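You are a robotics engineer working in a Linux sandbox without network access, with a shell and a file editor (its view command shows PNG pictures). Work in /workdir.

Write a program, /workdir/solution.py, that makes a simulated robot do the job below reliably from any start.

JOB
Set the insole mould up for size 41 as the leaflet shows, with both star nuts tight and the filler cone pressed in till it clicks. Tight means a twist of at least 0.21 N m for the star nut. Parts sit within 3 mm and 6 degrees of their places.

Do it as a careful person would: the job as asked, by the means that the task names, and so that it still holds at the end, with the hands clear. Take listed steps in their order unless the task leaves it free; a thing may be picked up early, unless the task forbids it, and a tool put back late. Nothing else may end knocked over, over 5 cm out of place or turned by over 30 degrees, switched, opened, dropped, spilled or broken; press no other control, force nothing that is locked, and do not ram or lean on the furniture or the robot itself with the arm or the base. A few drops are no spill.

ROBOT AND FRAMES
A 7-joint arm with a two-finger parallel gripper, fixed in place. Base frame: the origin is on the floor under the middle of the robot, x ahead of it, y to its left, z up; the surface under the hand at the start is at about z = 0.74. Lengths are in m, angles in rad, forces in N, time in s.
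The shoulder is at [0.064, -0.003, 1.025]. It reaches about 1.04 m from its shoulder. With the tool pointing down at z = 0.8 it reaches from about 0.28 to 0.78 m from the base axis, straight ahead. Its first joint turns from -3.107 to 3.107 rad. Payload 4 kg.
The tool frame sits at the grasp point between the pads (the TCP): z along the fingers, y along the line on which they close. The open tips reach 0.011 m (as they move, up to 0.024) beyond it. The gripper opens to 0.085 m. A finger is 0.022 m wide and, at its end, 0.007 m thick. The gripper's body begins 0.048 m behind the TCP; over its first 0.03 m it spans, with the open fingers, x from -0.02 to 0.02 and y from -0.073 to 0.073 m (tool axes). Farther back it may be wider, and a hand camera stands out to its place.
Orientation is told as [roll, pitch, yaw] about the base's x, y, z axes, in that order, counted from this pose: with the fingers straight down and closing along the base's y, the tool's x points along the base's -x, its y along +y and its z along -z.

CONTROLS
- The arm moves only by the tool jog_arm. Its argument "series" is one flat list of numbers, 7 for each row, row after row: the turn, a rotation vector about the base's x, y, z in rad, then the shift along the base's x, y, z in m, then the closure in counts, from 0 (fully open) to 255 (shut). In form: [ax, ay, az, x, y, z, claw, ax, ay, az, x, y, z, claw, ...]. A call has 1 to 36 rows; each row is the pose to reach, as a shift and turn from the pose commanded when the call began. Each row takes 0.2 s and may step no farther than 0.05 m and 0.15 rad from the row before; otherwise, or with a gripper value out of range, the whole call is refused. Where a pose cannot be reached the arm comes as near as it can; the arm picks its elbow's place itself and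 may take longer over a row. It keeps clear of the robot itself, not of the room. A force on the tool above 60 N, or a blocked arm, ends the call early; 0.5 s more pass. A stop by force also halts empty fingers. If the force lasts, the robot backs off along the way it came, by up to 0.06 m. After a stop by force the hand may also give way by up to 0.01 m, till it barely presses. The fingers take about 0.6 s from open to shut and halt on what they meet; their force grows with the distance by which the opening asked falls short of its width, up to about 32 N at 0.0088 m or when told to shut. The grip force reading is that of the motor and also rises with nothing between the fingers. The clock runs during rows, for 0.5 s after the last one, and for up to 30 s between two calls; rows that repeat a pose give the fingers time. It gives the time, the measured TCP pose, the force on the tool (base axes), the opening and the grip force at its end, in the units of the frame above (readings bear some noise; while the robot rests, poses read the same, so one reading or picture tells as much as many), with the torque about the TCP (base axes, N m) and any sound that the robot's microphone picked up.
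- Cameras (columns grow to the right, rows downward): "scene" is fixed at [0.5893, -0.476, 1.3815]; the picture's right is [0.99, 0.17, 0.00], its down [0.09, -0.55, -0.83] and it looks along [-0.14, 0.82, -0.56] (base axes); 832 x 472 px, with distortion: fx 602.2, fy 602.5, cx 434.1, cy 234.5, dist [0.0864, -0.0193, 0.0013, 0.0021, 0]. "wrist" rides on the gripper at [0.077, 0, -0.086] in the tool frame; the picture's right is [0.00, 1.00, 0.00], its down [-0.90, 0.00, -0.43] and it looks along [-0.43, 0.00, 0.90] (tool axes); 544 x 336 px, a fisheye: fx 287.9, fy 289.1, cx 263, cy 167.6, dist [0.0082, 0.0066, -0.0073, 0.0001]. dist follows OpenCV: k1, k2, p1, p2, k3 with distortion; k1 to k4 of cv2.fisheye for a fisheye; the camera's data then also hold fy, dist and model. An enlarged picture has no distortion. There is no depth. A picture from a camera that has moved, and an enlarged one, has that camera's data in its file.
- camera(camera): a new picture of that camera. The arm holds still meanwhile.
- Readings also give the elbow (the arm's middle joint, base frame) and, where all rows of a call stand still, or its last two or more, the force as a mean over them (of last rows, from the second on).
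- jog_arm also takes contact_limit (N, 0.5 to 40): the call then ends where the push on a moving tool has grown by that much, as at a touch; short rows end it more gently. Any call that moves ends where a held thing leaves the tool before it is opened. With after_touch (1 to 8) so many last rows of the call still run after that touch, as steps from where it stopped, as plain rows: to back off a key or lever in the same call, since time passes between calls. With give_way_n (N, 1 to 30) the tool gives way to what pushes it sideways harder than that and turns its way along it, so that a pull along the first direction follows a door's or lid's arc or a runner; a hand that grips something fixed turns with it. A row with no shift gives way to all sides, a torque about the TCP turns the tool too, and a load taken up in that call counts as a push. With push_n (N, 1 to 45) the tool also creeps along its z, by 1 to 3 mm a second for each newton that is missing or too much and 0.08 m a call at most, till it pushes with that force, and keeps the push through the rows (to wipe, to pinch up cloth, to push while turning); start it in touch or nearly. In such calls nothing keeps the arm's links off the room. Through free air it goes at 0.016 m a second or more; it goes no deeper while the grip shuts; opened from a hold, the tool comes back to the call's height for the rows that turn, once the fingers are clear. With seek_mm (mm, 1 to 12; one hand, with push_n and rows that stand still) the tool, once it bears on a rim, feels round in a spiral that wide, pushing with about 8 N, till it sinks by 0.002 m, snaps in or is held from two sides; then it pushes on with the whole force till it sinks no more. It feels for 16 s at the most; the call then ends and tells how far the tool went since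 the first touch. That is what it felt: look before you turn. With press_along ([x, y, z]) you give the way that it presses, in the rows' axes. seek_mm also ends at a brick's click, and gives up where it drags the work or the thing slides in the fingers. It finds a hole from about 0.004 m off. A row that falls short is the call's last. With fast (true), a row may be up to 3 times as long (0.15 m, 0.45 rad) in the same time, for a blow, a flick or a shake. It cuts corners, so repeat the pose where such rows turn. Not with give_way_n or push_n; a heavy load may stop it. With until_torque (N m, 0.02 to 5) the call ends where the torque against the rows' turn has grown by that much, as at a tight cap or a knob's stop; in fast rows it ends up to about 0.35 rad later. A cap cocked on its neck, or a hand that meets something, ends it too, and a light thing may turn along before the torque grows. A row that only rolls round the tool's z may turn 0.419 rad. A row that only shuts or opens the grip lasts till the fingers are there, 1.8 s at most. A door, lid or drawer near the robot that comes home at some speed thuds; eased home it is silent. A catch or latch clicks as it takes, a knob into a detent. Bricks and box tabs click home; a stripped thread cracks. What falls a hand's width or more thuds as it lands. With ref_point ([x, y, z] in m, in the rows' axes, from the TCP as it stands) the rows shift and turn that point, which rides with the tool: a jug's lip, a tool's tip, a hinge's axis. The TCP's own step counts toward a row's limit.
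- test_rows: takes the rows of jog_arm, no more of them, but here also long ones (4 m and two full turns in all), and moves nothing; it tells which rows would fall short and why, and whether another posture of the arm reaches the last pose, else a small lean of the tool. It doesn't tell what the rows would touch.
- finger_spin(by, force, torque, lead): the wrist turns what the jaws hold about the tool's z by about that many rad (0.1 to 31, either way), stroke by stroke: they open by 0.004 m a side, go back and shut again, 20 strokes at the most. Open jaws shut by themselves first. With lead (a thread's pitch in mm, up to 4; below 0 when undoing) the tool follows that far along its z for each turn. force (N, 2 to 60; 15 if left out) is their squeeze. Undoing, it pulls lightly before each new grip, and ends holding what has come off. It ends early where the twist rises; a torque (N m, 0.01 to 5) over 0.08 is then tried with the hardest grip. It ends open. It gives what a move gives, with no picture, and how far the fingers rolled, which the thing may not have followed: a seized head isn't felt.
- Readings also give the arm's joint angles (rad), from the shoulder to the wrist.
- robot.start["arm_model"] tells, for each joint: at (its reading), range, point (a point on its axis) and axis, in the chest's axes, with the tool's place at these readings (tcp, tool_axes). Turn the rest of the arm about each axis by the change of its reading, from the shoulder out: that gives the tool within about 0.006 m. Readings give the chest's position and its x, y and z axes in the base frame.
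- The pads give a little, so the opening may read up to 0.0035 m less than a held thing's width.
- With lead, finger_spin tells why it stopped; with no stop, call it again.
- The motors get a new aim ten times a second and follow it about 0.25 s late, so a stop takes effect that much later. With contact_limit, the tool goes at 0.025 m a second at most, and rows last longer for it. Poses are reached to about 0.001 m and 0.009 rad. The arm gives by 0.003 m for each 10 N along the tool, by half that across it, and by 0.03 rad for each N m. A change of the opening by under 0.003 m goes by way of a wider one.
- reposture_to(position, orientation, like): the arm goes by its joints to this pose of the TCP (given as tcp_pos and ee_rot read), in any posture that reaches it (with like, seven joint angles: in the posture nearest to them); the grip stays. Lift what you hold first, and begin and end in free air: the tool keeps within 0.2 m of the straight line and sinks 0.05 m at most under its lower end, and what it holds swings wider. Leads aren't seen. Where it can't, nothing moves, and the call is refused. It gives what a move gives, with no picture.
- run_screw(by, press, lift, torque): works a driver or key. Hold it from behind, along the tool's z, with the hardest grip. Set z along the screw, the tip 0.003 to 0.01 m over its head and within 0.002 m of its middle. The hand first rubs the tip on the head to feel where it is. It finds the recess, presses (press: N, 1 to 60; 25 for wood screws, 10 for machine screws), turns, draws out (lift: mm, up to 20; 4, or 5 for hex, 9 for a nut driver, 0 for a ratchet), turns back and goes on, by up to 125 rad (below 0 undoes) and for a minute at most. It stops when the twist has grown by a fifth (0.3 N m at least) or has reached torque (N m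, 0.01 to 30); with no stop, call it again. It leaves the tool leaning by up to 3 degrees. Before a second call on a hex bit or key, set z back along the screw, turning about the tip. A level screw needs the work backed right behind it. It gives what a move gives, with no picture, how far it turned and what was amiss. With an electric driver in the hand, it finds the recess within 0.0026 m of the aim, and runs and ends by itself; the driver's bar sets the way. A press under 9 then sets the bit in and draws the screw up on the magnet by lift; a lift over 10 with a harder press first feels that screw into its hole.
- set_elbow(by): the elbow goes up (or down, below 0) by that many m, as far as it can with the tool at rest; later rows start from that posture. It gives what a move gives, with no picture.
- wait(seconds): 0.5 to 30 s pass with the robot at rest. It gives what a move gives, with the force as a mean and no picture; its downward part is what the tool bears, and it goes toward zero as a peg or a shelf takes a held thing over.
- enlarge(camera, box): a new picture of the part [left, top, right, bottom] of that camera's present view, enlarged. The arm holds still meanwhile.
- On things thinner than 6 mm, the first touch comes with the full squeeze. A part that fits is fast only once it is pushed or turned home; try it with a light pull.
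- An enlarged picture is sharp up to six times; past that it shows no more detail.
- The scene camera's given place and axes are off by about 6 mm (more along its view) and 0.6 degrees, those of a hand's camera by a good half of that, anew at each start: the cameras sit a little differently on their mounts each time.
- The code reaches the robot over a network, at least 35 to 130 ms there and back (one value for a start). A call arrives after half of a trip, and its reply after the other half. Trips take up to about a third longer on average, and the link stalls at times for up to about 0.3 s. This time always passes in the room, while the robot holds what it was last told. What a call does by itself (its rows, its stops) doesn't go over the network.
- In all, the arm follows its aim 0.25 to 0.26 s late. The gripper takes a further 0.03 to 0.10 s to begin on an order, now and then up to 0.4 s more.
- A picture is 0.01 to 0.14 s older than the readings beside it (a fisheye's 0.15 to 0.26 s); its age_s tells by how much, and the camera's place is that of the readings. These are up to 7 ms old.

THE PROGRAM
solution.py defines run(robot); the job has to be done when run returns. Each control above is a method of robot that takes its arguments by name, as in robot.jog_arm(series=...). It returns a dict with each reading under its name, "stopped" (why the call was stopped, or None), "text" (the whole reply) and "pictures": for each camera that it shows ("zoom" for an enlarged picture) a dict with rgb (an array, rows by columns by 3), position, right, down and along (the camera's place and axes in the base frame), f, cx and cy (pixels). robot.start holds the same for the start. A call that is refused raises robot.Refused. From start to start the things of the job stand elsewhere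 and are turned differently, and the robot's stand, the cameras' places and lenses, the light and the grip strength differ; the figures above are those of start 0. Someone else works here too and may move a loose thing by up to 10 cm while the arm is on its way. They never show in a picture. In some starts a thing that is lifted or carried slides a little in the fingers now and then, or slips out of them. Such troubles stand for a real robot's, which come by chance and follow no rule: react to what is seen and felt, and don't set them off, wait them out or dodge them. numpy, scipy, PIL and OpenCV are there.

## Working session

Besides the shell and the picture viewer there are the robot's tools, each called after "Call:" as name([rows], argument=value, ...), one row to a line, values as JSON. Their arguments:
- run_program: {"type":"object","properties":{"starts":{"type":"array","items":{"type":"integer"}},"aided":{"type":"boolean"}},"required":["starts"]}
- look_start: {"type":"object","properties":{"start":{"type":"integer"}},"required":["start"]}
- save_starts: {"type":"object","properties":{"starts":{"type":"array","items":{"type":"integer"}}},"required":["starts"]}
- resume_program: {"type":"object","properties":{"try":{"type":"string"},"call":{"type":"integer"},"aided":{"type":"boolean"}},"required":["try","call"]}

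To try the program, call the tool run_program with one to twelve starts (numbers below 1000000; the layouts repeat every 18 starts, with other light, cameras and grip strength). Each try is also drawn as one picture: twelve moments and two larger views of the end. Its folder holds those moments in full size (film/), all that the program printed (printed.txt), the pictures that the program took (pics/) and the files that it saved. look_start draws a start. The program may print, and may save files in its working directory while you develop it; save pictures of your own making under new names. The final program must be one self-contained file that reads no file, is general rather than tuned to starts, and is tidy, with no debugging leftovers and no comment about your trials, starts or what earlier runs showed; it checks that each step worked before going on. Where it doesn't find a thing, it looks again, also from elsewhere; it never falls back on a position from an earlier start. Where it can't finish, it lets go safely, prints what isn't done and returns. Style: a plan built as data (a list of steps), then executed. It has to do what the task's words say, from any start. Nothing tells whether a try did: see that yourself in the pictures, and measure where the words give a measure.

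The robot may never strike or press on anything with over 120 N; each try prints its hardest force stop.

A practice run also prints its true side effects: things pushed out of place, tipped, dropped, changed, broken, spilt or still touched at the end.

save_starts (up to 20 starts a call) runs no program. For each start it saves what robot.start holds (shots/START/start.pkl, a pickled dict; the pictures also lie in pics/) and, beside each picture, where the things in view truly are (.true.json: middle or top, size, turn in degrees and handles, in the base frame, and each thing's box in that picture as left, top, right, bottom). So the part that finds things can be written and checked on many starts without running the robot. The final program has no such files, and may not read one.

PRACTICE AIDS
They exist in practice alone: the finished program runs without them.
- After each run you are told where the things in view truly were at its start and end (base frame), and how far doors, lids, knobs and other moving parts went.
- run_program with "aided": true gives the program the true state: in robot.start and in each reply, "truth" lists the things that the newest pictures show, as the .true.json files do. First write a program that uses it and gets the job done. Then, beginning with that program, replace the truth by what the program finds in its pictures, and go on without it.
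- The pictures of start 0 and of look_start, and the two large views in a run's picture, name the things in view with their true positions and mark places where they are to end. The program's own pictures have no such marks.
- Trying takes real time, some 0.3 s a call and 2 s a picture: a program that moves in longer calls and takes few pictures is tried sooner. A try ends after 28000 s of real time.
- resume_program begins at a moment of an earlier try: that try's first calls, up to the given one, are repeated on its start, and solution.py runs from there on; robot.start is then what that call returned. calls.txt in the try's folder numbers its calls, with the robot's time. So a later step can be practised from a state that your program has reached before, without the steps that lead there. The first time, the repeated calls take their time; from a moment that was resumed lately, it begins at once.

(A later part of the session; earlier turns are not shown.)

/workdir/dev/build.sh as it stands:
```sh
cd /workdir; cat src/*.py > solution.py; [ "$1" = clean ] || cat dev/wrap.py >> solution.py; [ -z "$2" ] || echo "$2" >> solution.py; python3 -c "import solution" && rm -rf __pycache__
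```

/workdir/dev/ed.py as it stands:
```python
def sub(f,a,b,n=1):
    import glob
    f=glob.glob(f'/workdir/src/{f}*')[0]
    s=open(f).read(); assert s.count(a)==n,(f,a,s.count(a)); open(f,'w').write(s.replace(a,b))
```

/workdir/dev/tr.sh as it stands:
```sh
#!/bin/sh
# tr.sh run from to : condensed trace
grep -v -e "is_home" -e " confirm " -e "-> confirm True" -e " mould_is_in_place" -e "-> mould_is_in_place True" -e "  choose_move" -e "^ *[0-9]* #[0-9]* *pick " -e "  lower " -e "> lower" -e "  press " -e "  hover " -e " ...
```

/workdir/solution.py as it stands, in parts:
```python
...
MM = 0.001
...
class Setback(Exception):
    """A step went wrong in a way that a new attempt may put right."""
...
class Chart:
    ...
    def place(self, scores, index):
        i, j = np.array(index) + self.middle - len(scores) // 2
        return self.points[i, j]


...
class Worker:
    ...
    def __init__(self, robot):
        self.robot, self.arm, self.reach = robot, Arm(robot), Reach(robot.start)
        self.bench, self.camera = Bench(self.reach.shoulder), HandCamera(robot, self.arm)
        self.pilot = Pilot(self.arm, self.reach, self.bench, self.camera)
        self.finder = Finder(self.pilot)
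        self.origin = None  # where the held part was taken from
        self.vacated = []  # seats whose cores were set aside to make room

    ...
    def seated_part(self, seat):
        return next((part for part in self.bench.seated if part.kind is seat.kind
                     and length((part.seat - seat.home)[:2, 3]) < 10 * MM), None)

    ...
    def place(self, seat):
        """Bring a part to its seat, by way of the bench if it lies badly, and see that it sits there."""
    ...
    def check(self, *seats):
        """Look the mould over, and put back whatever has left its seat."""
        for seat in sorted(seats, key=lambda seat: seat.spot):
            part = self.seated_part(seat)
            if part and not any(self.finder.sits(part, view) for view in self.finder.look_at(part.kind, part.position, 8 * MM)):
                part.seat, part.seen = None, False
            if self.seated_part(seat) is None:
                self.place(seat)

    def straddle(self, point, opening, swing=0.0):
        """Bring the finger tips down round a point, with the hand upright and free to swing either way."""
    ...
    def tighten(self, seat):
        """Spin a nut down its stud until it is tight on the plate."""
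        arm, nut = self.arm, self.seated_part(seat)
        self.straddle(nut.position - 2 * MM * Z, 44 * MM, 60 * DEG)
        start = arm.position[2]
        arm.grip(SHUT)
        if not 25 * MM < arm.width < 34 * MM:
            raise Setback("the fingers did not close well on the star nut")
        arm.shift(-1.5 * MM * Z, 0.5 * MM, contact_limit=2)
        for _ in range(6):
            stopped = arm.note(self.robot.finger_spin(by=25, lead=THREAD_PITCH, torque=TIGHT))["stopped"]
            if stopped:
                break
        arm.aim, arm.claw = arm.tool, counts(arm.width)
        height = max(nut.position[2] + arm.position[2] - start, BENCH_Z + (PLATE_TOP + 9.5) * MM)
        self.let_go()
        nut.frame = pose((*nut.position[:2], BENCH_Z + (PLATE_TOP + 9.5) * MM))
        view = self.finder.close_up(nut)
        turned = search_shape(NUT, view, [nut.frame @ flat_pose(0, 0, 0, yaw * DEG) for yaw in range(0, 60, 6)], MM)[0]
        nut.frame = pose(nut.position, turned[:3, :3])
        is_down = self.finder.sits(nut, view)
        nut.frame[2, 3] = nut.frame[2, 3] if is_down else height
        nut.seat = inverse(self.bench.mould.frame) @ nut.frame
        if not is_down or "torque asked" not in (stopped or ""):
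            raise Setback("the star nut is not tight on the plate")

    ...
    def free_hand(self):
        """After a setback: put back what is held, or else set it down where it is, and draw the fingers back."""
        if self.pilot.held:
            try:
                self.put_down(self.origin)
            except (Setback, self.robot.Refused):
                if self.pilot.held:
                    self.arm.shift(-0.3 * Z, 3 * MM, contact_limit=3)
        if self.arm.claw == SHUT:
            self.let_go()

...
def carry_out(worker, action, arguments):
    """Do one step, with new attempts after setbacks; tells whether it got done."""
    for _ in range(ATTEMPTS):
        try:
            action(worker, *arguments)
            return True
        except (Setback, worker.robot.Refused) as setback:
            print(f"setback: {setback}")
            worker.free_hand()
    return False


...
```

```bash
cd /workdir; cat > /tmp/t2.py <<'E'
exec(open('/workdir/dev/ed.py').read())
s=open('src/60_bench.py').read(); open('src/60_bench.py','w').write(s.rstrip('\n')+'\n\n\n')
sub('85','''        arm, nut = self.arm, self.seated_part(seat)
        self.straddle(''','''        if self.seated_part(seat) is None:
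            self.place(seat)
        arm, nut = self.arm, self.seated_part(seat)
        self.straddle(''')
sub('85','''        if not 25 * MM < arm.width < 34 * MM:
''','''        if arm.width < 12 * MM:
            nut.seat, nut.seen = None, False
            raise Setback("the star nut has left its stud")
        if not 25 * MM < arm.width < 34 * MM:
''')
sub('90','''        except (Setback, worker.robot.Refused) as setback:
''','''        except (Setback, worker.robot.Refused, ValueError) as setback:  # the last: a view too poor to reckon with
''')
E
python3 /tmp/t2.py; sh dev/build.sh clean; awk 'length>120' solution.py | wc -l; diff <(cat src_030/*.py) solution.py | grep -c '^>' ; sed -n 1,40p dev/c4.py; sed -n 1,40p dev/p1.py
```

```text
0
70
exec(open('/workdir/dev/cs.py').read())
class Fake(Worker):
    def __init__(s): pass
def chart_for(n):
    k=[k for k in LOGS if k%18==n%18]
    L=load(k[0] if k else 18); m=Mount(); V=[View(p,m,T) for T,p in L['survey']]; m.balance(V); return V
def get(a):
    run,call=a.split(':'); fs=sorted(glob.glob(f'/workdir/runs/{run}/case*.pkl')); f=[f for f in fs if int(f[-8:-4])>=int(call)][0]
    c=Case(f); w=Fake(); w.reach=Reach(c.d['start']); w.bench=c.b; c.b.map_out(chart_for(int(run.split('start')[1]))); w.arm=type('A',(),{'aim':w.reach.join(.8,.5,.9,np.pi,0,0)})
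    p=Thing(c.kind,c.frame,True); c.b.things.append(p)
    seats=[st[2] for st in PLAN if st[1] is Worker.place and st[2].kind is c.kind]; seat=([s for s in seats if not w.seated_part(s)]+seats)[0]
    return c,w,p,seat
def fr(x): return '(%.0f %.0f %.0f y%.0f t%.0f)'%(*x[:3,3]*1e3,heading(x[:,0])/DEG,angle_between(x[:3,2],Z)/DEG)
if __name__=='__main__':
  ims=[]
  for a in sys.argv[1:]:
    c,w,p,seat=get(a); o=a+' '+p.kind.name+fr(p.frame); t0=time.time()
    R=w.bench.relief(); i=R.cells(p.position); H=R.heights[i[1]-100:i[1]+100,i[0]-100:i[0]+100]; im=cv2.applyColorMap(np.uint8(np.clip((H-.74)*4000,0,255)),cv2.COLORMAP_TURBO)[::-1,:,::-1]; ims.append(label(np.ascontiguousarray(im),a))
    for k in range(5):
        try: mv,d=w.choose_move(p,seat,k<3)
        except Setback as e: o+=' NONE'; break
        if not mv: o+=' NONE'; break
        A=p.frame@inverse(mv.grip); g=mv.goal@inverse(mv.grip)
        o+=f" {'' if d else 'S'}{mv.cost:.1f}/w{mv.width*1e3:.0f}/{angle_between(A[:3,2],-Z)/DEG:.0f}>{angle_between(g[:3,2],-Z)/DEG:.0f}{fr(mv.goal)}"
        p.frame=mv.goal
        if d: break
        if angle_between(p.frame[:3,2]*np.sign(p.frame[2,2]),Z)<.8: Q=turn_onto(p.frame[:3,2]*np.sign(p.frame[2,2]),Z)@p.frame[:3,:3]; p.frame=pose((*p.position[:2],.74+p.kind.height(Q)),Q)
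    print(o,'%.0fs'%(time.time()-t0),flush=True)
  save('a.png',grid(ims,4))
exec(open('/workdir/dev/t1.py').read().split("if __name__")[0])
KIND['grey size plug']=SPARE_PLUG
class Fake(Worker):
    def __init__(s): pass
for n in ([int(a) for a in sys.argv[1:]] or LOGS):
    L,m,V,C,F,s,t=setup(n); S=pickle.load(open(f'shots/{n}/start.pkl','rb'))
    w=Fake(); w.reach=Reach(S); w.bench=Bench(w.reach.shoulder); w.arm=type('A',(),{'aim':w.reach.join(.8,.5,.9,np.pi,0,0)})
    b=w.bench; b.things=[find_fixture(LEAFLET,V),Thing(MOULD,F)]; b.map_out(V)
    for t in truth(n):
        K=KIND.get(t['name'])
        if K in (PARTS_BOARD,LID_BOARD) and not b.all(K): G=tframe(t); G[2,3]=.74; b.things.append(Thing(K,G))
    out=[]
    for t in sorted(truth(n),key=lambda t:'plate' not in t['name']):
        K=KIND.get(t['name'])
        if K and K not in FIXTURES:
            G=tframe(t); G[2,3]=t['foot_top_z'][0]+K.height(G)
            c=[v for u,v in C if u['name']==t['name'] and length(np.array(u['centre'])-t['centre'])<.003]
            if c:
                t0=time.time(); M=recognise(Thing(K,np.eye(4)),[c[0]],np.array(t["centre"])+.005,.015,b); H,q=M.frame,M.quality; e=length(H[:3,3]-t['centre'])
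                if q<.6 or e>.005 or K.sign and abs((heading(H[:,0])/DEG-t['yaw']+180)%360-180)>5: out.append(f"!{K.name} q{q:.2f} e{e*1e3:.0f} y{heading(H[:,0])/DEG-t['yaw']:.0f} {time.time()-t0:.1f}s")
                if t['tilt'] not in (0,180): G=H
            b.things.append(Thing(K,G,True))
    for seat in [st[2] for st in PLAN if st[1] is Worker.place]:
        p=w.loose_part(seat); t0=time.time(); o=seat.kind.name.split()[0 if 'core' in seat.kind.name else 1][:4]
        for k in range(4):
            try: mv,d=w.choose_move(p,seat,k<3)
            except Setback: o+=' NONE'; break
            a=p.frame@inverse(mv.grip); g=mv.goal@inverse(mv.grip)
            o+=f" {'' if d else 'S'}{mv.cost:.1f}/w{mv.width*1e3:.0f}"+(f"/{angle_between(a[:3,2],-Z)/DEG:.0f}>{angle_between(g[:3,2],-Z)/DEG:.0f}" if min(-a[2,2],-g[2,2])<.999 else '')
            p.frame=mv.goal
            if d: break
            if angle_between(p.frame[:3,2]*np.sign(p.frame[2,2]),Z)<.8: R=turn_onto(p.frame[:3,2]*np.sign(p.frame[2,2]),Z)@p.frame[:3,:3]; p.frame=pose((*p.position[:2],.74+p.kind.height(R)),R)
        p.seat=inverse(F)@p.frame
        out.append(o+(f" {time.time()-t0:.0f}s" if time.time()-t0>3 else ''))
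    print(n,' | '.join(out),flush=True)
```

```bash
cd /workdir; cp solution.py dev/clean_031.py; sh dev/build.sh dev "Dev.drops={'arch core':.2,'heel core':.2,'size plug 41':.25,'toe core':.2,'ball core':.2,'guide pin':.3,'clear plate':.3,'star nut':.3,'filler cone':.3}"; tail -2 solution.py
```

```text
Dev.drops={'arch core':.2,'heel core':.2,'size plug 41':.25,'toe core':.2,'ball core':.2,'guide pin':.3,'clear plate':.3,'star nut':.3,'filler cone':.3}
```

Call:
run_program(starts=[40,41,43,44,46,47,50,52], aided=true)

```text
start 40: the program ran to its end; ended at 1206 s after 501 calls; force stops 0; side effects: none; picture: runs/031_start40/film.png
truly, at the start (base frame, m): insole mould middle [0.449, 0.423, 0.767], turned -56.0 degrees; heel core middle [0.471, 0.202, 0.747], turned -68.0 degrees; arch core middle [0.635, 0.239, 0.765], turned 37.0 degrees; gold size plug middle [0.607, 0.083, 0.765], turned -45.0 degrees; ball core middle [0.582, 0.207, 0.765], turned -45.0 degrees; toe core middle [0.767, 0.333, 0.747], turned 42.0 degrees; guide pin middle [0.674, 0.306, 0.767], turned 135.0 degrees; guide pin middle [0.745, 0.235, 0.767], turned 135.0 degrees; clear mould plate middle [0.145, 0.684, 0.783], turned 56.0 degrees; star nut middle [0.443, 0.622, 0.749], turned -53.0 degrees; star nut middle [0.335, 0.316, 0.749], turned 48.0 degrees; filler cone middle [0.817, 0.249, 0.764], turned -50.0 degrees; mould lid board middle [0.18, 0.661, 0.751], turned -34.0 degrees
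truly, at the end (base frame, m): insole mould middle [0.449, 0.423, 0.767], turned -56.0 degrees; heel core middle [0.395, 0.502, 0.761], turned -140.0 degrees; arch core middle [0.423, 0.454, 0.761], turned -56.0 degrees; gold size plug middle [0.454, 0.41, 0.761], turned -56.0 degrees; ball core middle [0.483, 0.374, 0.761], turned -56.0 degrees; toe core middle [0.513, 0.341, 0.761], turned 119.0 degrees; guide pin middle [0.333, 0.504, 0.776], turned 136.0 degrees; guide pin middle [0.482, 0.286, 0.776], turned 135.0 degrees; clear mould plate middle [0.449, 0.424, 0.789], turned -56.0 degrees; star nut middle [0.496, 0.455, 0.788], turned -77.0 degrees; star nut middle [0.401, 0.391, 0.788], turned 46.0 degrees; filler cone middle [0.492, 0.353, 0.795], turned -47.0 degrees; mould parts board middle [0.639, 0.2, 0.749], turned -45.0 degrees; grey size plug middle [0.564, 0.126, 0.765], turned -45.0 degrees; mould leaflet middle [0.614, 0.667, 0.873], turned -43.0 degrees
setback: the toe core left the fingers
setback: the guide pin left the fingers
setback: the guide pin is not in sight
done: the mould is set up for size 41
t=1206 calls=501

start 41: the program ran to its end; ended at 1086 s after 474 calls; force stops 0; side effects: none; picture: runs/031_start41/film.png
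truly, at the start (base frame, m): insole mould middle [0.426, 0.469, 0.767], turned -45.0 degrees; heel core middle [0.441, 0.158, 0.747], turned 179.0 degrees; arch core middle [0.758, 0.174, 0.747], turned -153.0 degrees; gold size plug middle [0.571, 0.119, 0.765], turned -45.0 degrees; ball core middle [0.547, 0.243, 0.765], turned -45.0 degrees; toe core middle [0.524, 0.54, 0.747], turned 120.0 degrees; guide pin middle [0.639, 0.342, 0.767], turned 135.0 degrees; guide pin middle [0.709, 0.271, 0.767], turned 135.0 degrees; clear mould plate middle [0.149, 0.676, 0.783], turned 42.0 degrees; star nut middle [0.33, 0.373, 0.749], turned 171.0 degrees; star nut middle [0.236, 0.432, 0.749], turned 32.0 degrees; filler cone middle [0.715, 0.346, 0.764], turned 10.0 degrees; grey size plug middle [0.529, 0.161, 0.765], turned -45.0 degrees
truly, at the end (base frame, m): insole mould middle [0.426, 0.469, 0.767], turned -45.0 degrees; heel core middle [0.358, 0.537, 0.761], turned 17.0 degrees; arch core middle [0.396, 0.495, 0.761], turned -45.0 degrees; gold size plug middle [0.434, 0.457, 0.761], turned -45.0 degrees; ball core middle [0.469, 0.427, 0.761], turned -45.0 degrees; toe core middle [0.505, 0.4, 0.761], turned 152.0 degrees; guide pin middle [0.298, 0.527, 0.776], turned 147.0 degrees; guide pin middle [0.484, 0.341, 0.776], turned 132.0 degrees; clear mould plate middle [0.426, 0.469, 0.789], turned -45.0 degrees; star nut middle [0.386, 0.428, 0.788], turned 178.0 degrees; star nut middle [0.467, 0.509, 0.788], turned -15.0 degrees; filler cone middle [0.482, 0.408, 0.795], turned 9.0 degrees; mould parts board middle [0.603, 0.235, 0.749], turned -45.0 degrees; grey size plug middle [0.529, 0.161, 0.765], turned -45.0 degrees; mould leaflet middle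 [0.57, 0.709, 0.873], turned -51.0 degrees; mould lid board middle [0.177, 0.644, 0.751], turned -48.0 degrees
setback: the size plug 41 left the fingers
setback: the size plug 41 left the fingers
setback: the guide pin left the fingers
setback: the star nut left the fingers
done: the mould is set up for size 41
t=1086 calls=474

start 43: the program ran to its end; ended at 1147 s after 460 calls; force stops 0; side effects: none; picture: runs/031_start43/film.png
truly, at the start (base frame, m): insole mould middle [0.462, 0.433, 0.767], turned -45.0 degrees; heel core middle [0.353, 0.231, 0.747], turned 59.0 degrees; arch core middle [0.496, 0.261, 0.747], turned 136.0 degrees; gold size plug middle [0.594, 0.078, 0.765], turned -46.0 degrees; ball core middle [0.572, 0.202, 0.765], turned -46.0 degrees; toe core middle [0.424, 0.3, 0.747], turned 173.0 degrees; guide pin middle [0.667, 0.299, 0.767], turned 134.0 degrees; guide pin middle [0.736, 0.227, 0.767], turned 134.0 degrees; clear mould plate middle [0.149, 0.729, 0.769], turned 126.0 degrees; star nut middle [0.364, 0.334, 0.749], turned -76.0 degrees; star nut middle [0.494, 0.574, 0.749], turned 17.0 degrees; filler cone middle [0.687, 0.018, 0.764], turned 128.0 degrees; grey size plug middle [0.553, 0.122, 0.765], turned -46.0 degrees; mould parts board middle [0.629, 0.194, 0.749], turned -46.0 degrees
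truly, at the end (base frame, m): insole mould middle [0.462, 0.433, 0.767], turned -45.0 degrees; heel core middle [0.394, 0.501, 0.761], turned -32.0 degrees; arch core middle [0.431, 0.459, 0.761], turned -45.0 degrees; gold size plug middle [0.47, 0.422, 0.761], turned -45.0 degrees; ball core middle [0.504, 0.393, 0.761], turned -45.0 degrees; toe core middle [0.54, 0.365, 0.761], turned 175.0 degrees; guide pin middle [0.333, 0.492, 0.776], turned 125.0 degrees; guide pin middle [0.52, 0.305, 0.776], turned 139.0 degrees; clear mould plate middle [0.461, 0.434, 0.789], turned -45.0 degrees; star nut middle [0.421, 0.393, 0.788], turned -170.0 degrees; star nut middle [0.502, 0.474, 0.788], turned 1.0 degrees; filler cone middle [0.516, 0.372, 0.795], turned 129.0 degrees; mould parts board middle [0.629, 0.194, 0.749], turned -46.0 degrees; grey size plug middle [0.553, 0.122, 0.765], turned -46.0 degrees; mould leaflet middle [0.623, 0.648, 0.873], turned -44.0 degrees; mould lid board middle [0.235, 0.646, 0.751], turned -47.0 degrees
setback: the heel core left the fingers
setback: the star nut left the fingers
done: the mould is set up for size 41
t=1148 calls=460

start 44: the program ran to its end; ended at 1040 s after 410 calls; force stops 0; side effects: none; picture: runs/031_start44/film.png
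truly, at the start (base frame, m): insole mould middle [0.517, 0.353, 0.767], turned -24.0 degrees; heel core middle [0.775, 0.002, 0.747], turned 137.0 degrees; arch core middle [0.5, 0.01, 0.747], turned 143.0 degrees; gold size plug middle [0.642, -0.023, 0.765], turned -45.0 degrees; ball core middle [0.617, 0.101, 0.765], turned -45.0 degrees; toe core middle [0.617, -0.086, 0.747], turned -49.0 degrees; guide pin middle [0.709, 0.2, 0.767], turned 135.0 degrees; guide pin middle [0.78, 0.129, 0.767], turned 135.0 degrees; clear mould plate middle [0.199, 0.575, 0.783], turned 45.0 degrees; star nut middle [0.412, 0.213, 0.749], turned 116.0 degrees; star nut middle [0.319, 0.541, 0.758], turned -127.0 degrees; filler cone middle [0.432, 0.128, 0.764], turned 151.0 degrees; grey size plug middle [0.6, 0.02, 0.765], turned -45.0 degrees; mould parts board middle [0.674, 0.094, 0.749], turned -45.0 degrees
truly, at the end (base frame, m): insole mould middle [0.517, 0.353, 0.767], turned -24.0 degrees; heel core middle [0.429, 0.391, 0.761], turned 100.0 degrees; arch core middle [0.479, 0.366, 0.761], turned -24.0 degrees; gold size plug middle [0.529, 0.345, 0.761], turned -24.0 degrees; ball core middle [0.572, 0.33, 0.761], turned -24.0 degrees; toe core middle [0.615, 0.318, 0.761], turned -121.0 degrees; guide pin middle [0.376, 0.36, 0.776], turned 141.0 degrees; guide pin middle [0.618, 0.254, 0.776], turned 94.0 degrees; clear mould plate middle [0.517, 0.353, 0.789], turned -24.0 degrees; star nut middle [0.494, 0.301, 0.788], turned 137.0 degrees; star nut middle [0.54, 0.405, 0.788], turned -161.0 degrees; filler cone middle [0.592, 0.316, 0.795], turned 158.0 degrees; mould leaflet middle [0.703, 0.516, 0.873], turned -42.0 degrees; mould parts board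 middle [0.674, 0.094, 0.749], turned -45.0 degrees; grey size plug middle [0.6, 0.02, 0.765], turned -45.0 degrees
setback: the guide pin left the fingers
setback: the star nut left the fingers
done: the mould is set up for size 41
t=1040 calls=410

start 46: the program ran to its end; ended at 1384 s after 579 calls; force stops 0; side effects: none; picture: runs/031_start46/film.png
truly, at the start (base frame, m): insole mould middle [0.457, 0.441, 0.767], turned -44.0 degrees; heel core middle [0.775, 0.143, 0.747], turned -136.0 degrees; arch core middle [0.655, 0.429, 0.747], turned -72.0 degrees; gold size plug middle [0.594, 0.071, 0.765], turned -43.0 degrees; ball core middle [0.566, 0.194, 0.765], turned -43.0 degrees; toe core middle [0.709, 0.156, 0.765], turned 176.0 degrees; guide pin middle [0.654, 0.296, 0.767], turned 137.0 degrees; guide pin middle [0.727, 0.227, 0.767], turned 137.0 degrees; clear mould plate middle [0.145, 0.726, 0.769], turned 119.0 degrees; star nut middle [0.305, 0.4, 0.749], turned 43.0 degrees; star nut middle [0.242, 0.512, 0.758], turned -51.0 degrees; filler cone middle [0.361, 0.276, 0.764], turned 177.0 degrees; mould lid board middle [0.215, 0.629, 0.751], turned -41.0 degrees
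truly, at the end (base frame, m): insole mould middle [0.457, 0.441, 0.767], turned -44.0 degrees; heel core middle [0.387, 0.507, 0.761], turned -178.0 degrees; arch core middle [0.425, 0.466, 0.761], turned -43.0 degrees; gold size plug middle [0.465, 0.429, 0.761], turned -43.0 degrees; ball core middle [0.5, 0.401, 0.761], turned -43.0 degrees; toe core middle [0.537, 0.374, 0.761], turned 179.0 degrees; guide pin middle [0.326, 0.496, 0.776], turned 152.0 degrees; guide pin middle [0.517, 0.314, 0.776], turned 144.0 degrees; clear mould plate middle [0.456, 0.441, 0.789], turned -44.0 degrees; star nut middle [0.417, 0.4, 0.788], turned -6.0 degrees; star nut middle [0.496, 0.482, 0.788], turned -63.0 degrees; filler cone middle [0.513, 0.381, 0.795], turned 175.0 degrees; mould parts board middle [0.622, 0.188, 0.749], turned -43.0 degrees; mould leaflet middle [0.691, 0.63, 0.873], turned -44.0 degrees; grey size plug middle [0.55, 0.112, 0.765], turned -43.0 degrees; mould lid board middle [0.215, 0.629, 0.751], turned -41.0 degrees
setback: the heel core left the fingers
setback: the size plug 41 left the fingers
setback: the guide pin left the fingers
setback: the guide pin is not in sight
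setback: the clear plate left the fingers
setback: the star nut left the fingers
setback: the filler cone left the fingers
done: the mould is set up for size 41
t=1384 calls=579

start 47: the program ran to its end; ended at 1247 s after 507 calls; force stops 0; side effects: none; picture: runs/031_start47/film.png
truly, at the start (base frame, m): insole mould middle [0.455, 0.377, 0.767], turned -42.0 degrees; heel core middle [0.38, 0.204, 0.747], turned -140.0 degrees; arch core middle [0.681, 0.177, 0.765], turned -29.0 degrees; gold size plug middle [0.588, 0.008, 0.765], turned -49.0 degrees; ball core middle [0.572, 0.133, 0.765], turned -49.0 degrees; toe core middle [0.309, 0.303, 0.747], turned 46.0 degrees; guide pin middle [0.671, 0.225, 0.767], turned 131.0 degrees; guide pin middle [0.736, 0.15, 0.767], turned 131.0 degrees; clear mould plate middle [0.182, 0.604, 0.783], turned 43.0 degrees; star nut middle [0.284, 0.383, 0.749], turned 11.0 degrees; star nut middle [0.218, 0.328, 0.749], turned -25.0 degrees; filler cone middle [0.848, 0.239, 0.764], turned -91.0 degrees; grey size plug middle [0.549, 0.053, 0.765], turned -49.0 degrees; mould parts board middle [0.628, 0.122, 0.749], turned -49.0 degrees
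truly, at the end (base frame, m): insole mould middle [0.455, 0.377, 0.767], turned -42.0 degrees; heel core middle [0.384, 0.442, 0.761], turned -169.0 degrees; arch core middle [0.423, 0.402, 0.761], turned -43.0 degrees; gold size plug middle [0.463, 0.366, 0.761], turned -43.0 degrees; ball core middle [0.499, 0.339, 0.761], turned -43.0 degrees; toe core middle [0.536, 0.312, 0.761], turned 33.0 degrees; guide pin middle [0.323, 0.429, 0.776], turned 129.0 degrees; guide pin middle [0.518, 0.252, 0.776], turned 130.0 degrees; clear mould plate middle [0.454, 0.378, 0.789], turned -42.0 degrees; star nut middle [0.416, 0.335, 0.788], turned -9.0 degrees; star nut middle [0.493, 0.42, 0.788], turned -62.0 degrees; filler cone middle [0.513, 0.319, 0.795], turned -90.0 degrees; mould parts board middle [0.628, 0.122, 0.749], turned -49.0 degrees; mould leaflet middle [0.608, 0.593, 0.873], turned -49.0 degrees; grey size plug middle [0.549, 0.053, 0.765], turned -49.0 degrees; mould lid board middle [0.21, 0.574, 0.751], turned -47.0 degrees
truly, parts that move: shipping carton left wall turns from 90 (shut) to 0 (open) degrees: 2 at the start, 2 to 2 on the way, 2 at the end
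setback: the toe core left the fingers
done: the mould is set up for size 41
t=1247 calls=507

start 50: the program ran to its end; ended at 1232 s after 480 calls; force stops 0; side effects: none; picture: runs/031_start50/film.png
truly, at the start (base frame, m): insole mould middle [0.364, 0.478, 0.767], turned -137.0 degrees; heel core middle [0.371, 0.221, 0.747], turned -101.0 degrees; arch core middle [0.8, 0.296, 0.747], turned -80.0 degrees; gold size plug middle [0.607, 0.083, 0.765], turned -45.0 degrees; ball core middle [0.582, 0.207, 0.765], turned -45.0 degrees; toe core middle [0.332, 0.29, 0.747], turned -21.0 degrees; guide pin middle [0.674, 0.306, 0.767], turned 135.0 degrees; guide pin middle [0.745, 0.235, 0.767], turned 135.0 degrees; clear mould plate middle [0.188, 0.665, 0.783], turned 45.0 degrees; star nut middle [0.553, 0.419, 0.749], turned -27.0 degrees; star nut middle [0.266, 0.56, 0.758], turned 160.0 degrees; filler cone middle [0.403, 0.324, 0.764], turned 164.0 degrees; mould lid board middle [0.218, 0.635, 0.751], turned -45.0 degrees; grey size plug middle [0.564, 0.126, 0.765], turned -45.0 degrees
truly, at the end (base frame, m): insole mould middle [0.364, 0.479, 0.767], turned -137.0 degrees; heel core middle [0.434, 0.544, 0.761], turned -89.0 degrees; arch core middle [0.39, 0.509, 0.761], turned -137.0 degrees; gold size plug middle [0.351, 0.471, 0.761], turned -137.0 degrees; ball core middle [0.321, 0.437, 0.761], turned 43.0 degrees; toe core middle [0.293, 0.402, 0.761], turned 25.0 degrees; guide pin middle [0.425, 0.606, 0.776], turned 138.0 degrees; guide pin middle [0.233, 0.424, 0.776], turned 136.0 degrees; clear mould plate middle [0.364, 0.479, 0.789], turned -136.0 degrees; star nut middle [0.403, 0.437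, 0.788], turned -36.0 degrees; star nut middle [0.324, 0.52, 0.788], turned 146.0 degrees; filler cone middle [0.301, 0.424, 0.795], turned 151.0 degrees; mould lid board middle [0.218, 0.635, 0.751], turned -45.0 degrees; mould leaflet middle [0.668, 0.61, 0.873], turned -44.0 degrees; grey size plug middle [0.564, 0.126, 0.765], turned -45.0 degrees; mould parts board middle [0.639, 0.2, 0.749], turned -45.0 degrees
setback: the size plug 41 left the fingers
setback: the clear plate left the fingers
setback: the filler cone left the fingers
done: the mould is set up for size 41
t=1232 calls=480

start 52: the program ran to its end; ended at 1185 s after 497 calls; force stops 0; side effects: none; picture: runs/031_start52/film.png
truly, at the start (base frame, m): insole mould middle [0.471, 0.425, 0.767], turned -42.0 degrees; heel core middle [0.783, 0.173, 0.747], turned 66.0 degrees; arch core middle [0.757, 0.324, 0.747], turned 169.0 degrees; gold size plug middle [0.607, 0.083, 0.765], turned -45.0 degrees; ball core middle [0.582, 0.207, 0.765], turned -45.0 degrees; toe core middle [0.486, 0.222, 0.747], turned 122.0 degrees; guide pin middle [0.674, 0.306, 0.767], turned 135.0 degrees; guide pin middle [0.745, 0.235, 0.767], turned 135.0 degrees; clear mould plate middle [0.183, 0.667, 0.783], turned 49.0 degrees; star nut middle [0.386, 0.272, 0.749], turned -36.0 degrees; star nut middle [0.308, 0.403, 0.749], turned 164.0 degrees; filler cone middle [0.577, 0.493, 0.764], turned 47.0 degrees; grey size plug middle [0.564, 0.126, 0.765], turned -45.0 degrees; mould parts board middle [0.639, 0.2, 0.749], turned -45.0 degrees
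truly, at the end (base frame, m): insole mould middle [0.471, 0.425, 0.767], turned -42.0 degrees; heel core middle [0.4, 0.489, 0.761], turned -37.0 degrees; arch core middle [0.439, 0.449, 0.761], turned -42.0 degrees; gold size plug middle [0.48, 0.413, 0.761], turned -42.0 degrees; ball core middle [0.516, 0.386, 0.761], turned -42.0 degrees; toe core middle [0.553, 0.361, 0.761], turned 118.0 degrees; guide pin middle [0.339, 0.476, 0.776], turned 131.0 degrees; guide pin middle [0.536, 0.3, 0.776], turned 142.0 degrees; clear mould plate middle [0.471, 0.426, 0.789], turned -42.0 degrees; star nut middle [0.433, 0.382, 0.788], turned -86.0 degrees; star nut middle [0.509, 0.467, 0.788], turned 120.0 degrees; filler cone middle [0.53, 0.368, 0.795], turned -129.0 degrees; mould leaflet middle [0.656, 0.624, 0.873], turned -48.0 degrees; mould parts board middle [0.638, 0.2, 0.749], turned -45.0 degrees; grey size plug middle [0.564, 0.126, 0.765], turned -45.0 degrees; mould lid board middle [0.215, 0.64, 0.751], turned -41.0 degrees
setback: the arch core left the fingers
setback: the clear plate left the fingers
setback: the filler cone left the fingers
done: the mould is set up for size 41
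t=1185 calls=497
```

```bash
cd /workdir; cp dev/clean_031.py solution.py; for s in 40 46; do echo == $s; grep -n "guide pin left" runs/031_start$s/trace.txt; n=$(grep "guide pin left" runs/031_start$s/trace.txt | head -1 | sed 's/.*#\([0-9]*\).*/\1/'); sh dev/tr.sh 031_start$s $((n-3)) $((n+130)) | head -70; done
```

```text
== 40
300: 392 #238 PRINT setback: the guide pin left the fingers
392 #238 INJECTED DROP 5 14
392 #238 PRINT setback: the guide pin left the fingers
395 #240 place guide pin
398 #243 recognise guide pin 1 q0.43 (674.3 238.4 780.5 y-0.0 t0.0) err[-40.7 -10.6 0.5] y126 t0
409 #248 recognise guide pin 3 q0.22 (651.9 214.1 763.0 y44.2 t90.0) err[-63.1 -34.9 -17. ] y126 t0
416 #252 recognise guide pin 1 q0.32 (607.0 334.7 745.0 y140.7 t90.0) err[-108. 85.7 -35. ] y126 t0
425 #256 recognise guide pin 3 q0.35 (593.1 348.3 769.3 y55.4 t86.9) err[-121.9 99.3 -10.7] y126 t0
446 #268 recognise guide pin 1 q0.46 (668.8 315.9 780.5 y0.0 t0.0) err[-46.2 66.9 0.5] y126 t0
455 #272 recognise guide pin 3 q0.32 (662.2 319.5 747.1 y-145.5 t86.9) err[-52.8 70.5 -32.9] y126 t0
463 #274 recognise guide pin 1 q0.46 (755.5 232.5 780.5 y0.0 t0.0) err[ 40.5 -16.5 0.5] y126 t0
475 #279 recognise guide pin 3 q0.33 (766.6 245.4 753.3 y-30.9 t83.6) err[ 51.6 -3.6 -26.7] y126 t0
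480 #281 recognise guide pin 1 q0.33 (574.2 112.2 780.5 y-0.4 t0.0) err[-140.8 -136.8 0.5] y126 t0
489 #285 recognise guide pin 3 q0.38 (563.0 124.2 778.3 y5.8 t19.1) err[-152. -124.8 -1.7] y126 t0
494 #287 recognise guide pin 1 q0.40 (555.7 139.8 780.5 y-0.1 t0.0) err[-159.3 -109.2 0.5] y126 t0
503 #291 recognise guide pin 3 q0.36 (560.6 136.9 780.5 y-0.7 t0.0) err[-154.4 -112.1 0.5] y126 t0
509 #293 recognise guide pin 1 q0.59 (825.5 248.5 745.0 y161.5 t90.0) err[110.5 -0.5 -35. ] y126 t0
518 #297 recognise guide pin 3 q0.50 (831.2 239.9 767.2 y3.0 t20.9) err[116.2 -9.1 -12.8] y126 t0
523 #299 recognise guide pin 1 q0.50 (662.7 351.8 763.0 y44.7 t90.0) err[-52.3 102.8 -17. ] y126 t0
533 #303 recognise guide pin 3 q0.37 (681.2 346.2 751.9 y33.3 t93.7) err[-33.8 97.2 -28.1] y126 t0
538 #305 recognise guide pin 1 q0.46 (579.3 350.9 774.0 y123.5 t90.0) err[-135.7 101.9 -6. ] y126 t0
548 #309 recognise guide pin 3 q0.35 (579.0 351.6 774.0 y123.0 t90.0) err[-136. 102.6 -6. ] y126 t0
554 #311 recognise guide pin 1 q0.36 (579.0 288.4 774.0 y44.8 t90.0) err[-136. 39.4 -6. ] y126 t0
564 #315 recognise guide pin 3 q0.34 (599.2 302.0 757.3 y84.0 t89.5) err[-115.8 53. -22.7] y126 t0
570 #317 recognise guide pin 1 q0.41 (548.8 123.6 763.0 y42.2 t90.0) err[-166.2 -125.4 -17. ] y126 t0
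579 #321 recognise guide pin 3 q0.45 (549.8 120.6 770.5 y-2.3 t86.6) err[-165.2 -128.4 -9.5] y126 t0
584 #323 recognise guide pin 1 q0.35 (783.5 219.8 763.0 y44.9 t90.0) err[ 68.5 -29.2 -17. ] y126 t0
594 #327 recognise guide pin 3 q0.33 (797.6 217.8 759.1 y23.7 t65.8) err[ 82.6 -31.2 -20.9] y126 t0
594 #327 PRINT setback: the guide pin is not in sight
594 #327 place guide pin
600 #329 recognise guide pin 1 q0.39 (671.4 288.0 780.5 y0.1 t0.0) err[-43.6 39. 0.5] y126 t0
609 #333 recognise guide pin 3 q0.25 (687.8 314.4 766.0 y26.8 t63.9) err[-27.2 65.4 -14. ] y126 t0
616 #337 recognise guide pin 1 q0.48 (719.9 244.3 780.5 y3.1 t0.0) err[ 4.9 -4.7 0.5] y126 t0
626 #341 recognise guide pin 3 q0.81 (715.2 248.7 780.5 y2.0 t0.0) err[ 0.2 -0.3 0.5] y126 t0
626 #341 -> choose_move [Move(c0.35 w10 lean>0 goal(481.2 285.8 776.5 y4.1 t0.0)) True]
645 #355 GRIP [ 0.6 -0.1 -0. ] [-0. -0. 0.] err[-0.2 -0.1 -0.2] y128 t0
653 #359 -> press 0.0003
653 #359 -> insert (482.1 286.1 776.5 y4.1 t0.0)
656 #362 fit sits guide pin s0.83 d [-0.2 -0.1 0. ] [ 0. 0. -0.6] err[-0.1 -0. 0.5] y129 t0
656 #362 check arch core heel core size plug 41 toe core ball core guide pin guide pin
659 #364 fit sits guide pin s0.94 d [ 0.4 -0.2 0. ] [ 0. -0. 0.7] err[ 0.3 -0.6 0.5] y135 t0
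660 #366 fit sits heel core s1.00 d [ 0.1 -0.3 0. ] [0. 0. 0.9] err[-0.5 0.3 0. ] y-140 t0
662 #368 fit sits arch core s1.00 d [ 0.5 -0.4 0. ] [0. 0. 0.1] err[ 0.3 -0.2 0. ] y-56 t0
== 46
304: 402 #238 PRINT setback: the guide pin left the fingers
402 #238 INJECTED DROP 11 20
402 #238 PRINT setback: the guide pin left the fingers
406 #240 place guide pin
409 #243 recognise guide pin 1 q0.56 (466.3 436.8 776.5 y-0.1 t0.0) err[-63.7 29.8 -4.5] y155 t0
421 #248 recognise guide pin 3 q0.40 (468.9 436.0 783.3 y1.3 t22.8) err[-61.1 29. 2.3] y155 t0
429 #252 recognise guide pin 1 q0.49 (450.6 424.1 764.0 y52.5 t90.0) err[-79.4 17.1 -17. ] y155 t0
439 #256 recognise guide pin 3 q0.42 (471.2 426.1 776.0 y-5.8 t22.0) err[-58.8 19.1 -5. ] y155 t0
461 #268 recognise guide pin 1 q0.44 (649.0 306.8 780.5 y-0.0 t0.0) err[-78. 79.8 13.5] y137 t0
470 #272 recognise guide pin 3 q0.32 (643.1 309.6 748.0 y-155.3 t83.7) err[-83.9 82.6 -19. ] y137 t0
476 #274 recognise guide pin 1 q0.30 (585.8 54.4 763.0 y45.5 t90.0) err[-141.2 -172.6 -4. ] y137 t0
485 #278 recognise guide pin 3 q0.36 (584.3 55.5 752.7 y-67.3 t97.6) err[-142.7 -171.5 -14.3] y137 t0
491 #280 recognise guide pin 1 q0.46 (542.2 125.4 780.5 y0.3 t0.0) err[-184.8 -101.6 13.5] y137 t0
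500 #284 recognise guide pin 3 q0.36 (546.2 117.0 778.4 y2.4 t13.6) err[-180.8 -110. 11.4] y137 t0
507 #286 recognise guide pin 1 q0.47 (599.1 398.2 775.0 y133.3 t90.0) err[69.1 -8.8 -6. ] y155 t0
518 #290 recognise guide pin 3 q0.30 (577.5 431.3 762.5 y1.5 t0.0) err[ 47.5 24.3 -18.5] y155 t0
526 #292 recognise guide pin 1 q0.50 (604.1 562.8 767.0 y131.6 t90.0) err[ 74.1 155.8 -14. ] y155 t0
539 #297 recognise guide pin 3 q0.54 (603.9 562.7 768.1 y66.6 t81.5) err[ 73.9 155.7 -12.9] y155 t0
546 #299 recognise guide pin 1 q0.33 (383.3 575.5 774.0 y46.4 t90.0) err[-146.7 168.5 -7. ] y155 t0
556 #303 recognise guide pin 3 q0.27 (378.2 578.6 784.1 y162.0 t95.8) err[-151.8 171.6 3.1] y155 t0
562 #305 recognise guide pin 1 q0.48 (414.0 458.4 764.0 y138.1 t90.0) err[-116. 51.4 -17. ] y155 t0
572 #309 recognise guide pin 3 q0.17 (433.5 421.7 791.5 y0.5 t0.0) err[-96.5 14.7 10.5] y155 t0
578 #311 recognise guide pin 1 q0.43 (366.3 285.9 791.5 y-0.1 t0.0) err[-163.7 -121.1 10.5] y155 t0
587 #315 recognise guide pin 3 q0.52 (348.0 257.6 766.6 y-3.0 t21.3) err[-182. -149.4 -14.4] y155 t0
592 #317 recognise guide pin 1 q0.37 (532.1 305.3 774.0 y46.2 t90.0) err[ 2.1 -101.7 -7. ] y155 t0
602 #321 recognise guide pin 3 q0.43 (559.2 267.3 757.3 y-52.8 t90.4) err[ 29.2 -139.7 -23.7] y155 t0
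602 #321 PRINT setback: the guide pin is not in sight
602 #321 place guide pin
608 #323 recognise guide pin 1 q0.55 (467.9 428.9 776.5 y-0.7 t0.0) err[-62.1 21.9 -4.5] y155 t0
618 #327 recognise guide pin 3 q0.54 (448.8 424.3 766.3 y-60.9 t94.0) err[-81.2 17.3 -14.7] y155 t0
625 #331 recognise guide pin 1 q0.44 (534.3 404.1 781.5 y1.7 t0.0) err[ 4.3 -2.9 0.5] y155 t0
634 #335 recognise guide pin 3 q0.93 (530.2 406.9 781.5 y0.2 t0.0) err[ 0.2 -0.1 0.5] y155 t0
634 #335 -> choose_move [Move(c0.35 w10 lean>0 goal(326.5 496.0 776.5 y1.4 t0.0)) True]
653 #349 GRIP [-0.6 0.1 0. ] [-0. -0. 0.] err[ 0.1 -0.2 -0.5] y157 t0
664 #354 -> press -0.0004
664 #354 -> insert (326.6 496.5 776.5 y1.4 t0.0)
667 #357 fit sits guide pin s0.91 d [-0.4 -0.3 -0. ] [ 0. -0. -2.4] err[-0.8 0.2 0.5] y157 t0
667 #357 place guide pin
667 #357 -> choose_move [Move(c0.37 w10 lean>0 goal(517.5 313.8 776.5 y1.4 t0.0)) True]
```

```bash
cd /workdir; cat > /tmp/t3.py <<'E'
exec(open('/workdir/dev/ed.py').read())
sub('90','''        except (Setback, worker.robot.Refused, ValueError) as setback:  # the last: a view too poor to reckon with
''','''        except worker.setbacks as setback:
''')
sub('85','''            except (Setback, self.robot.Refused):
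''','''            except self.setbacks:
''')
sub('85','''        self.origin = None  # where''','''        self.setbacks = (Setback, robot.Refused, ValueError)  # the last comes from views with too little in them
        self.origin = None  # where''')
E
python3 /tmp/t3.py; sh dev/build.sh clean; awk 'length>120' solution.py | wc -l; grep -n '#' solution.py | grep -v -- '# -----'; grep -n -i -e 'open(' -e truth -e pickle -e 'import os' -e 'print(' solution.py; tail -32 solution.py; rm -rf src_032; cp -r src src_032; md5sum solution.py
```

```text
0
249:    holes: list = field(default_factory=list)  # round or square ones in its top, each a shape and its floor (mm)
250:    outlined: int = 1  # how many of the solids show their edges, besides the marks
252:    rests: tuple = ()  # ways to lie: what points down, and after how many degrees it looks alike
253:    grips: tuple = ()  # lines along which the fingers may close on the first solid
254:    period: int = 15  # degrees after which it fits its seat again
256:    steady: float = 0  # how far it may lean when let go and still come to stand
257:    sign: tuple = None  # what shows its way round: a tone, spots that are low in it, their size and depth
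307:    seen: bool = False  # whether a close look found it there and the hand has not been at it since
308:    seat: np.ndarray = None  # its pose in the mould's frame, once it is in place
309:    misses: tuple = ()  # how the tool was turned at each attempt that failed to take it
1060:NEAR, AROUND, WIDE = 2, 9, 30  # mm of room to the sides
1203:OVER_FLOOR = np.array([0.5, 1.6]) * MM  # heights of the tips' lowest corner in the deepest grips
1229:    grip: np.ndarray  # the part's pose in the tool frame
1381:SIGHT = unit(np.array([-0.25, 0, 1]))  # from the camera to what it looks at, in the tool's axes
1451:PIN_MATCH = 0.55, 0.62  # the least that will do for want of a telling colour, and what ends the search
1703:TIGHT = 0.3  # N m, with a margin over the 0.21 that is asked for
1704:THREAD_PITCH = 1.25  # mm
1705:HOME = 2.5 * MM  # a part that comes this near to the depth of its seat is in
1706:EASY_GRIP = 1.5  # a dearer grip than this is a reason to put the part down and take it anew
1707:FIRM = np.array([3 * MM, 0.3 * MM, 0, 0, 0, 1 * DEG])  # play in the fingers, in the tool's axes
1717:    height: float  # of the part's middle when it is home
1718:    depth: float  # how far it goes in from where it first meets the rim
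1719:    base: Kind = MOULD  # what it goes into
1734:        self.setbacks = (Setback, robot.Refused, ValueError)  # the last comes from views with too little in them
1735:        self.origin = None  # where the held part was taken from
1736:        self.vacated = []  # seats whose cores were set aside to make room
2065:            print(f"setback: {setback}")
2074:            print("not done:", "; ".join(step[0] for step in PLAN[number:]))
2077:        print("done: the mould is set up for size 41")
    ("check the cores and pins", Worker.check, *CORES, *PINS),
    ("lay the clear plate on", Worker.place, LID),
    ("set the first star nut on its stud", Worker.place, NUTS[0]),
    ("tighten the first star nut", Worker.tighten, NUTS[0]),
    ("set the second star nut on its stud", Worker.place, NUTS[1]),
    ("tighten the second star nut", Worker.tighten, NUTS[1]),
    ("set the filler cone in the plate", Worker.place, FILLER),
    ("press the filler cone till it clicks", Worker.click, FILLER),
]


def carry_out(worker, action, arguments):
    """Do one step, with new attempts after setbacks; tells whether it got done."""
    for _ in range(ATTEMPTS):
        try:
            action(worker, *arguments)
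            return True
        except worker.setbacks as setback:
            print(f"setback: {setback}")
            worker.free_hand()
    return False


def run(robot):
    worker = Worker(robot)
    for number, (_, action, *arguments) in enumerate(PLAN):
        if not carry_out(worker, action, arguments):
            print("not done:", "; ".join(step[0] for step in PLAN[number:]))
            break
    else:
        print("done: the mould is set up for size 41")
    worker.withdraw()
4c06d6a5fee6d119fa2a784f43b52afd  solution.py
```

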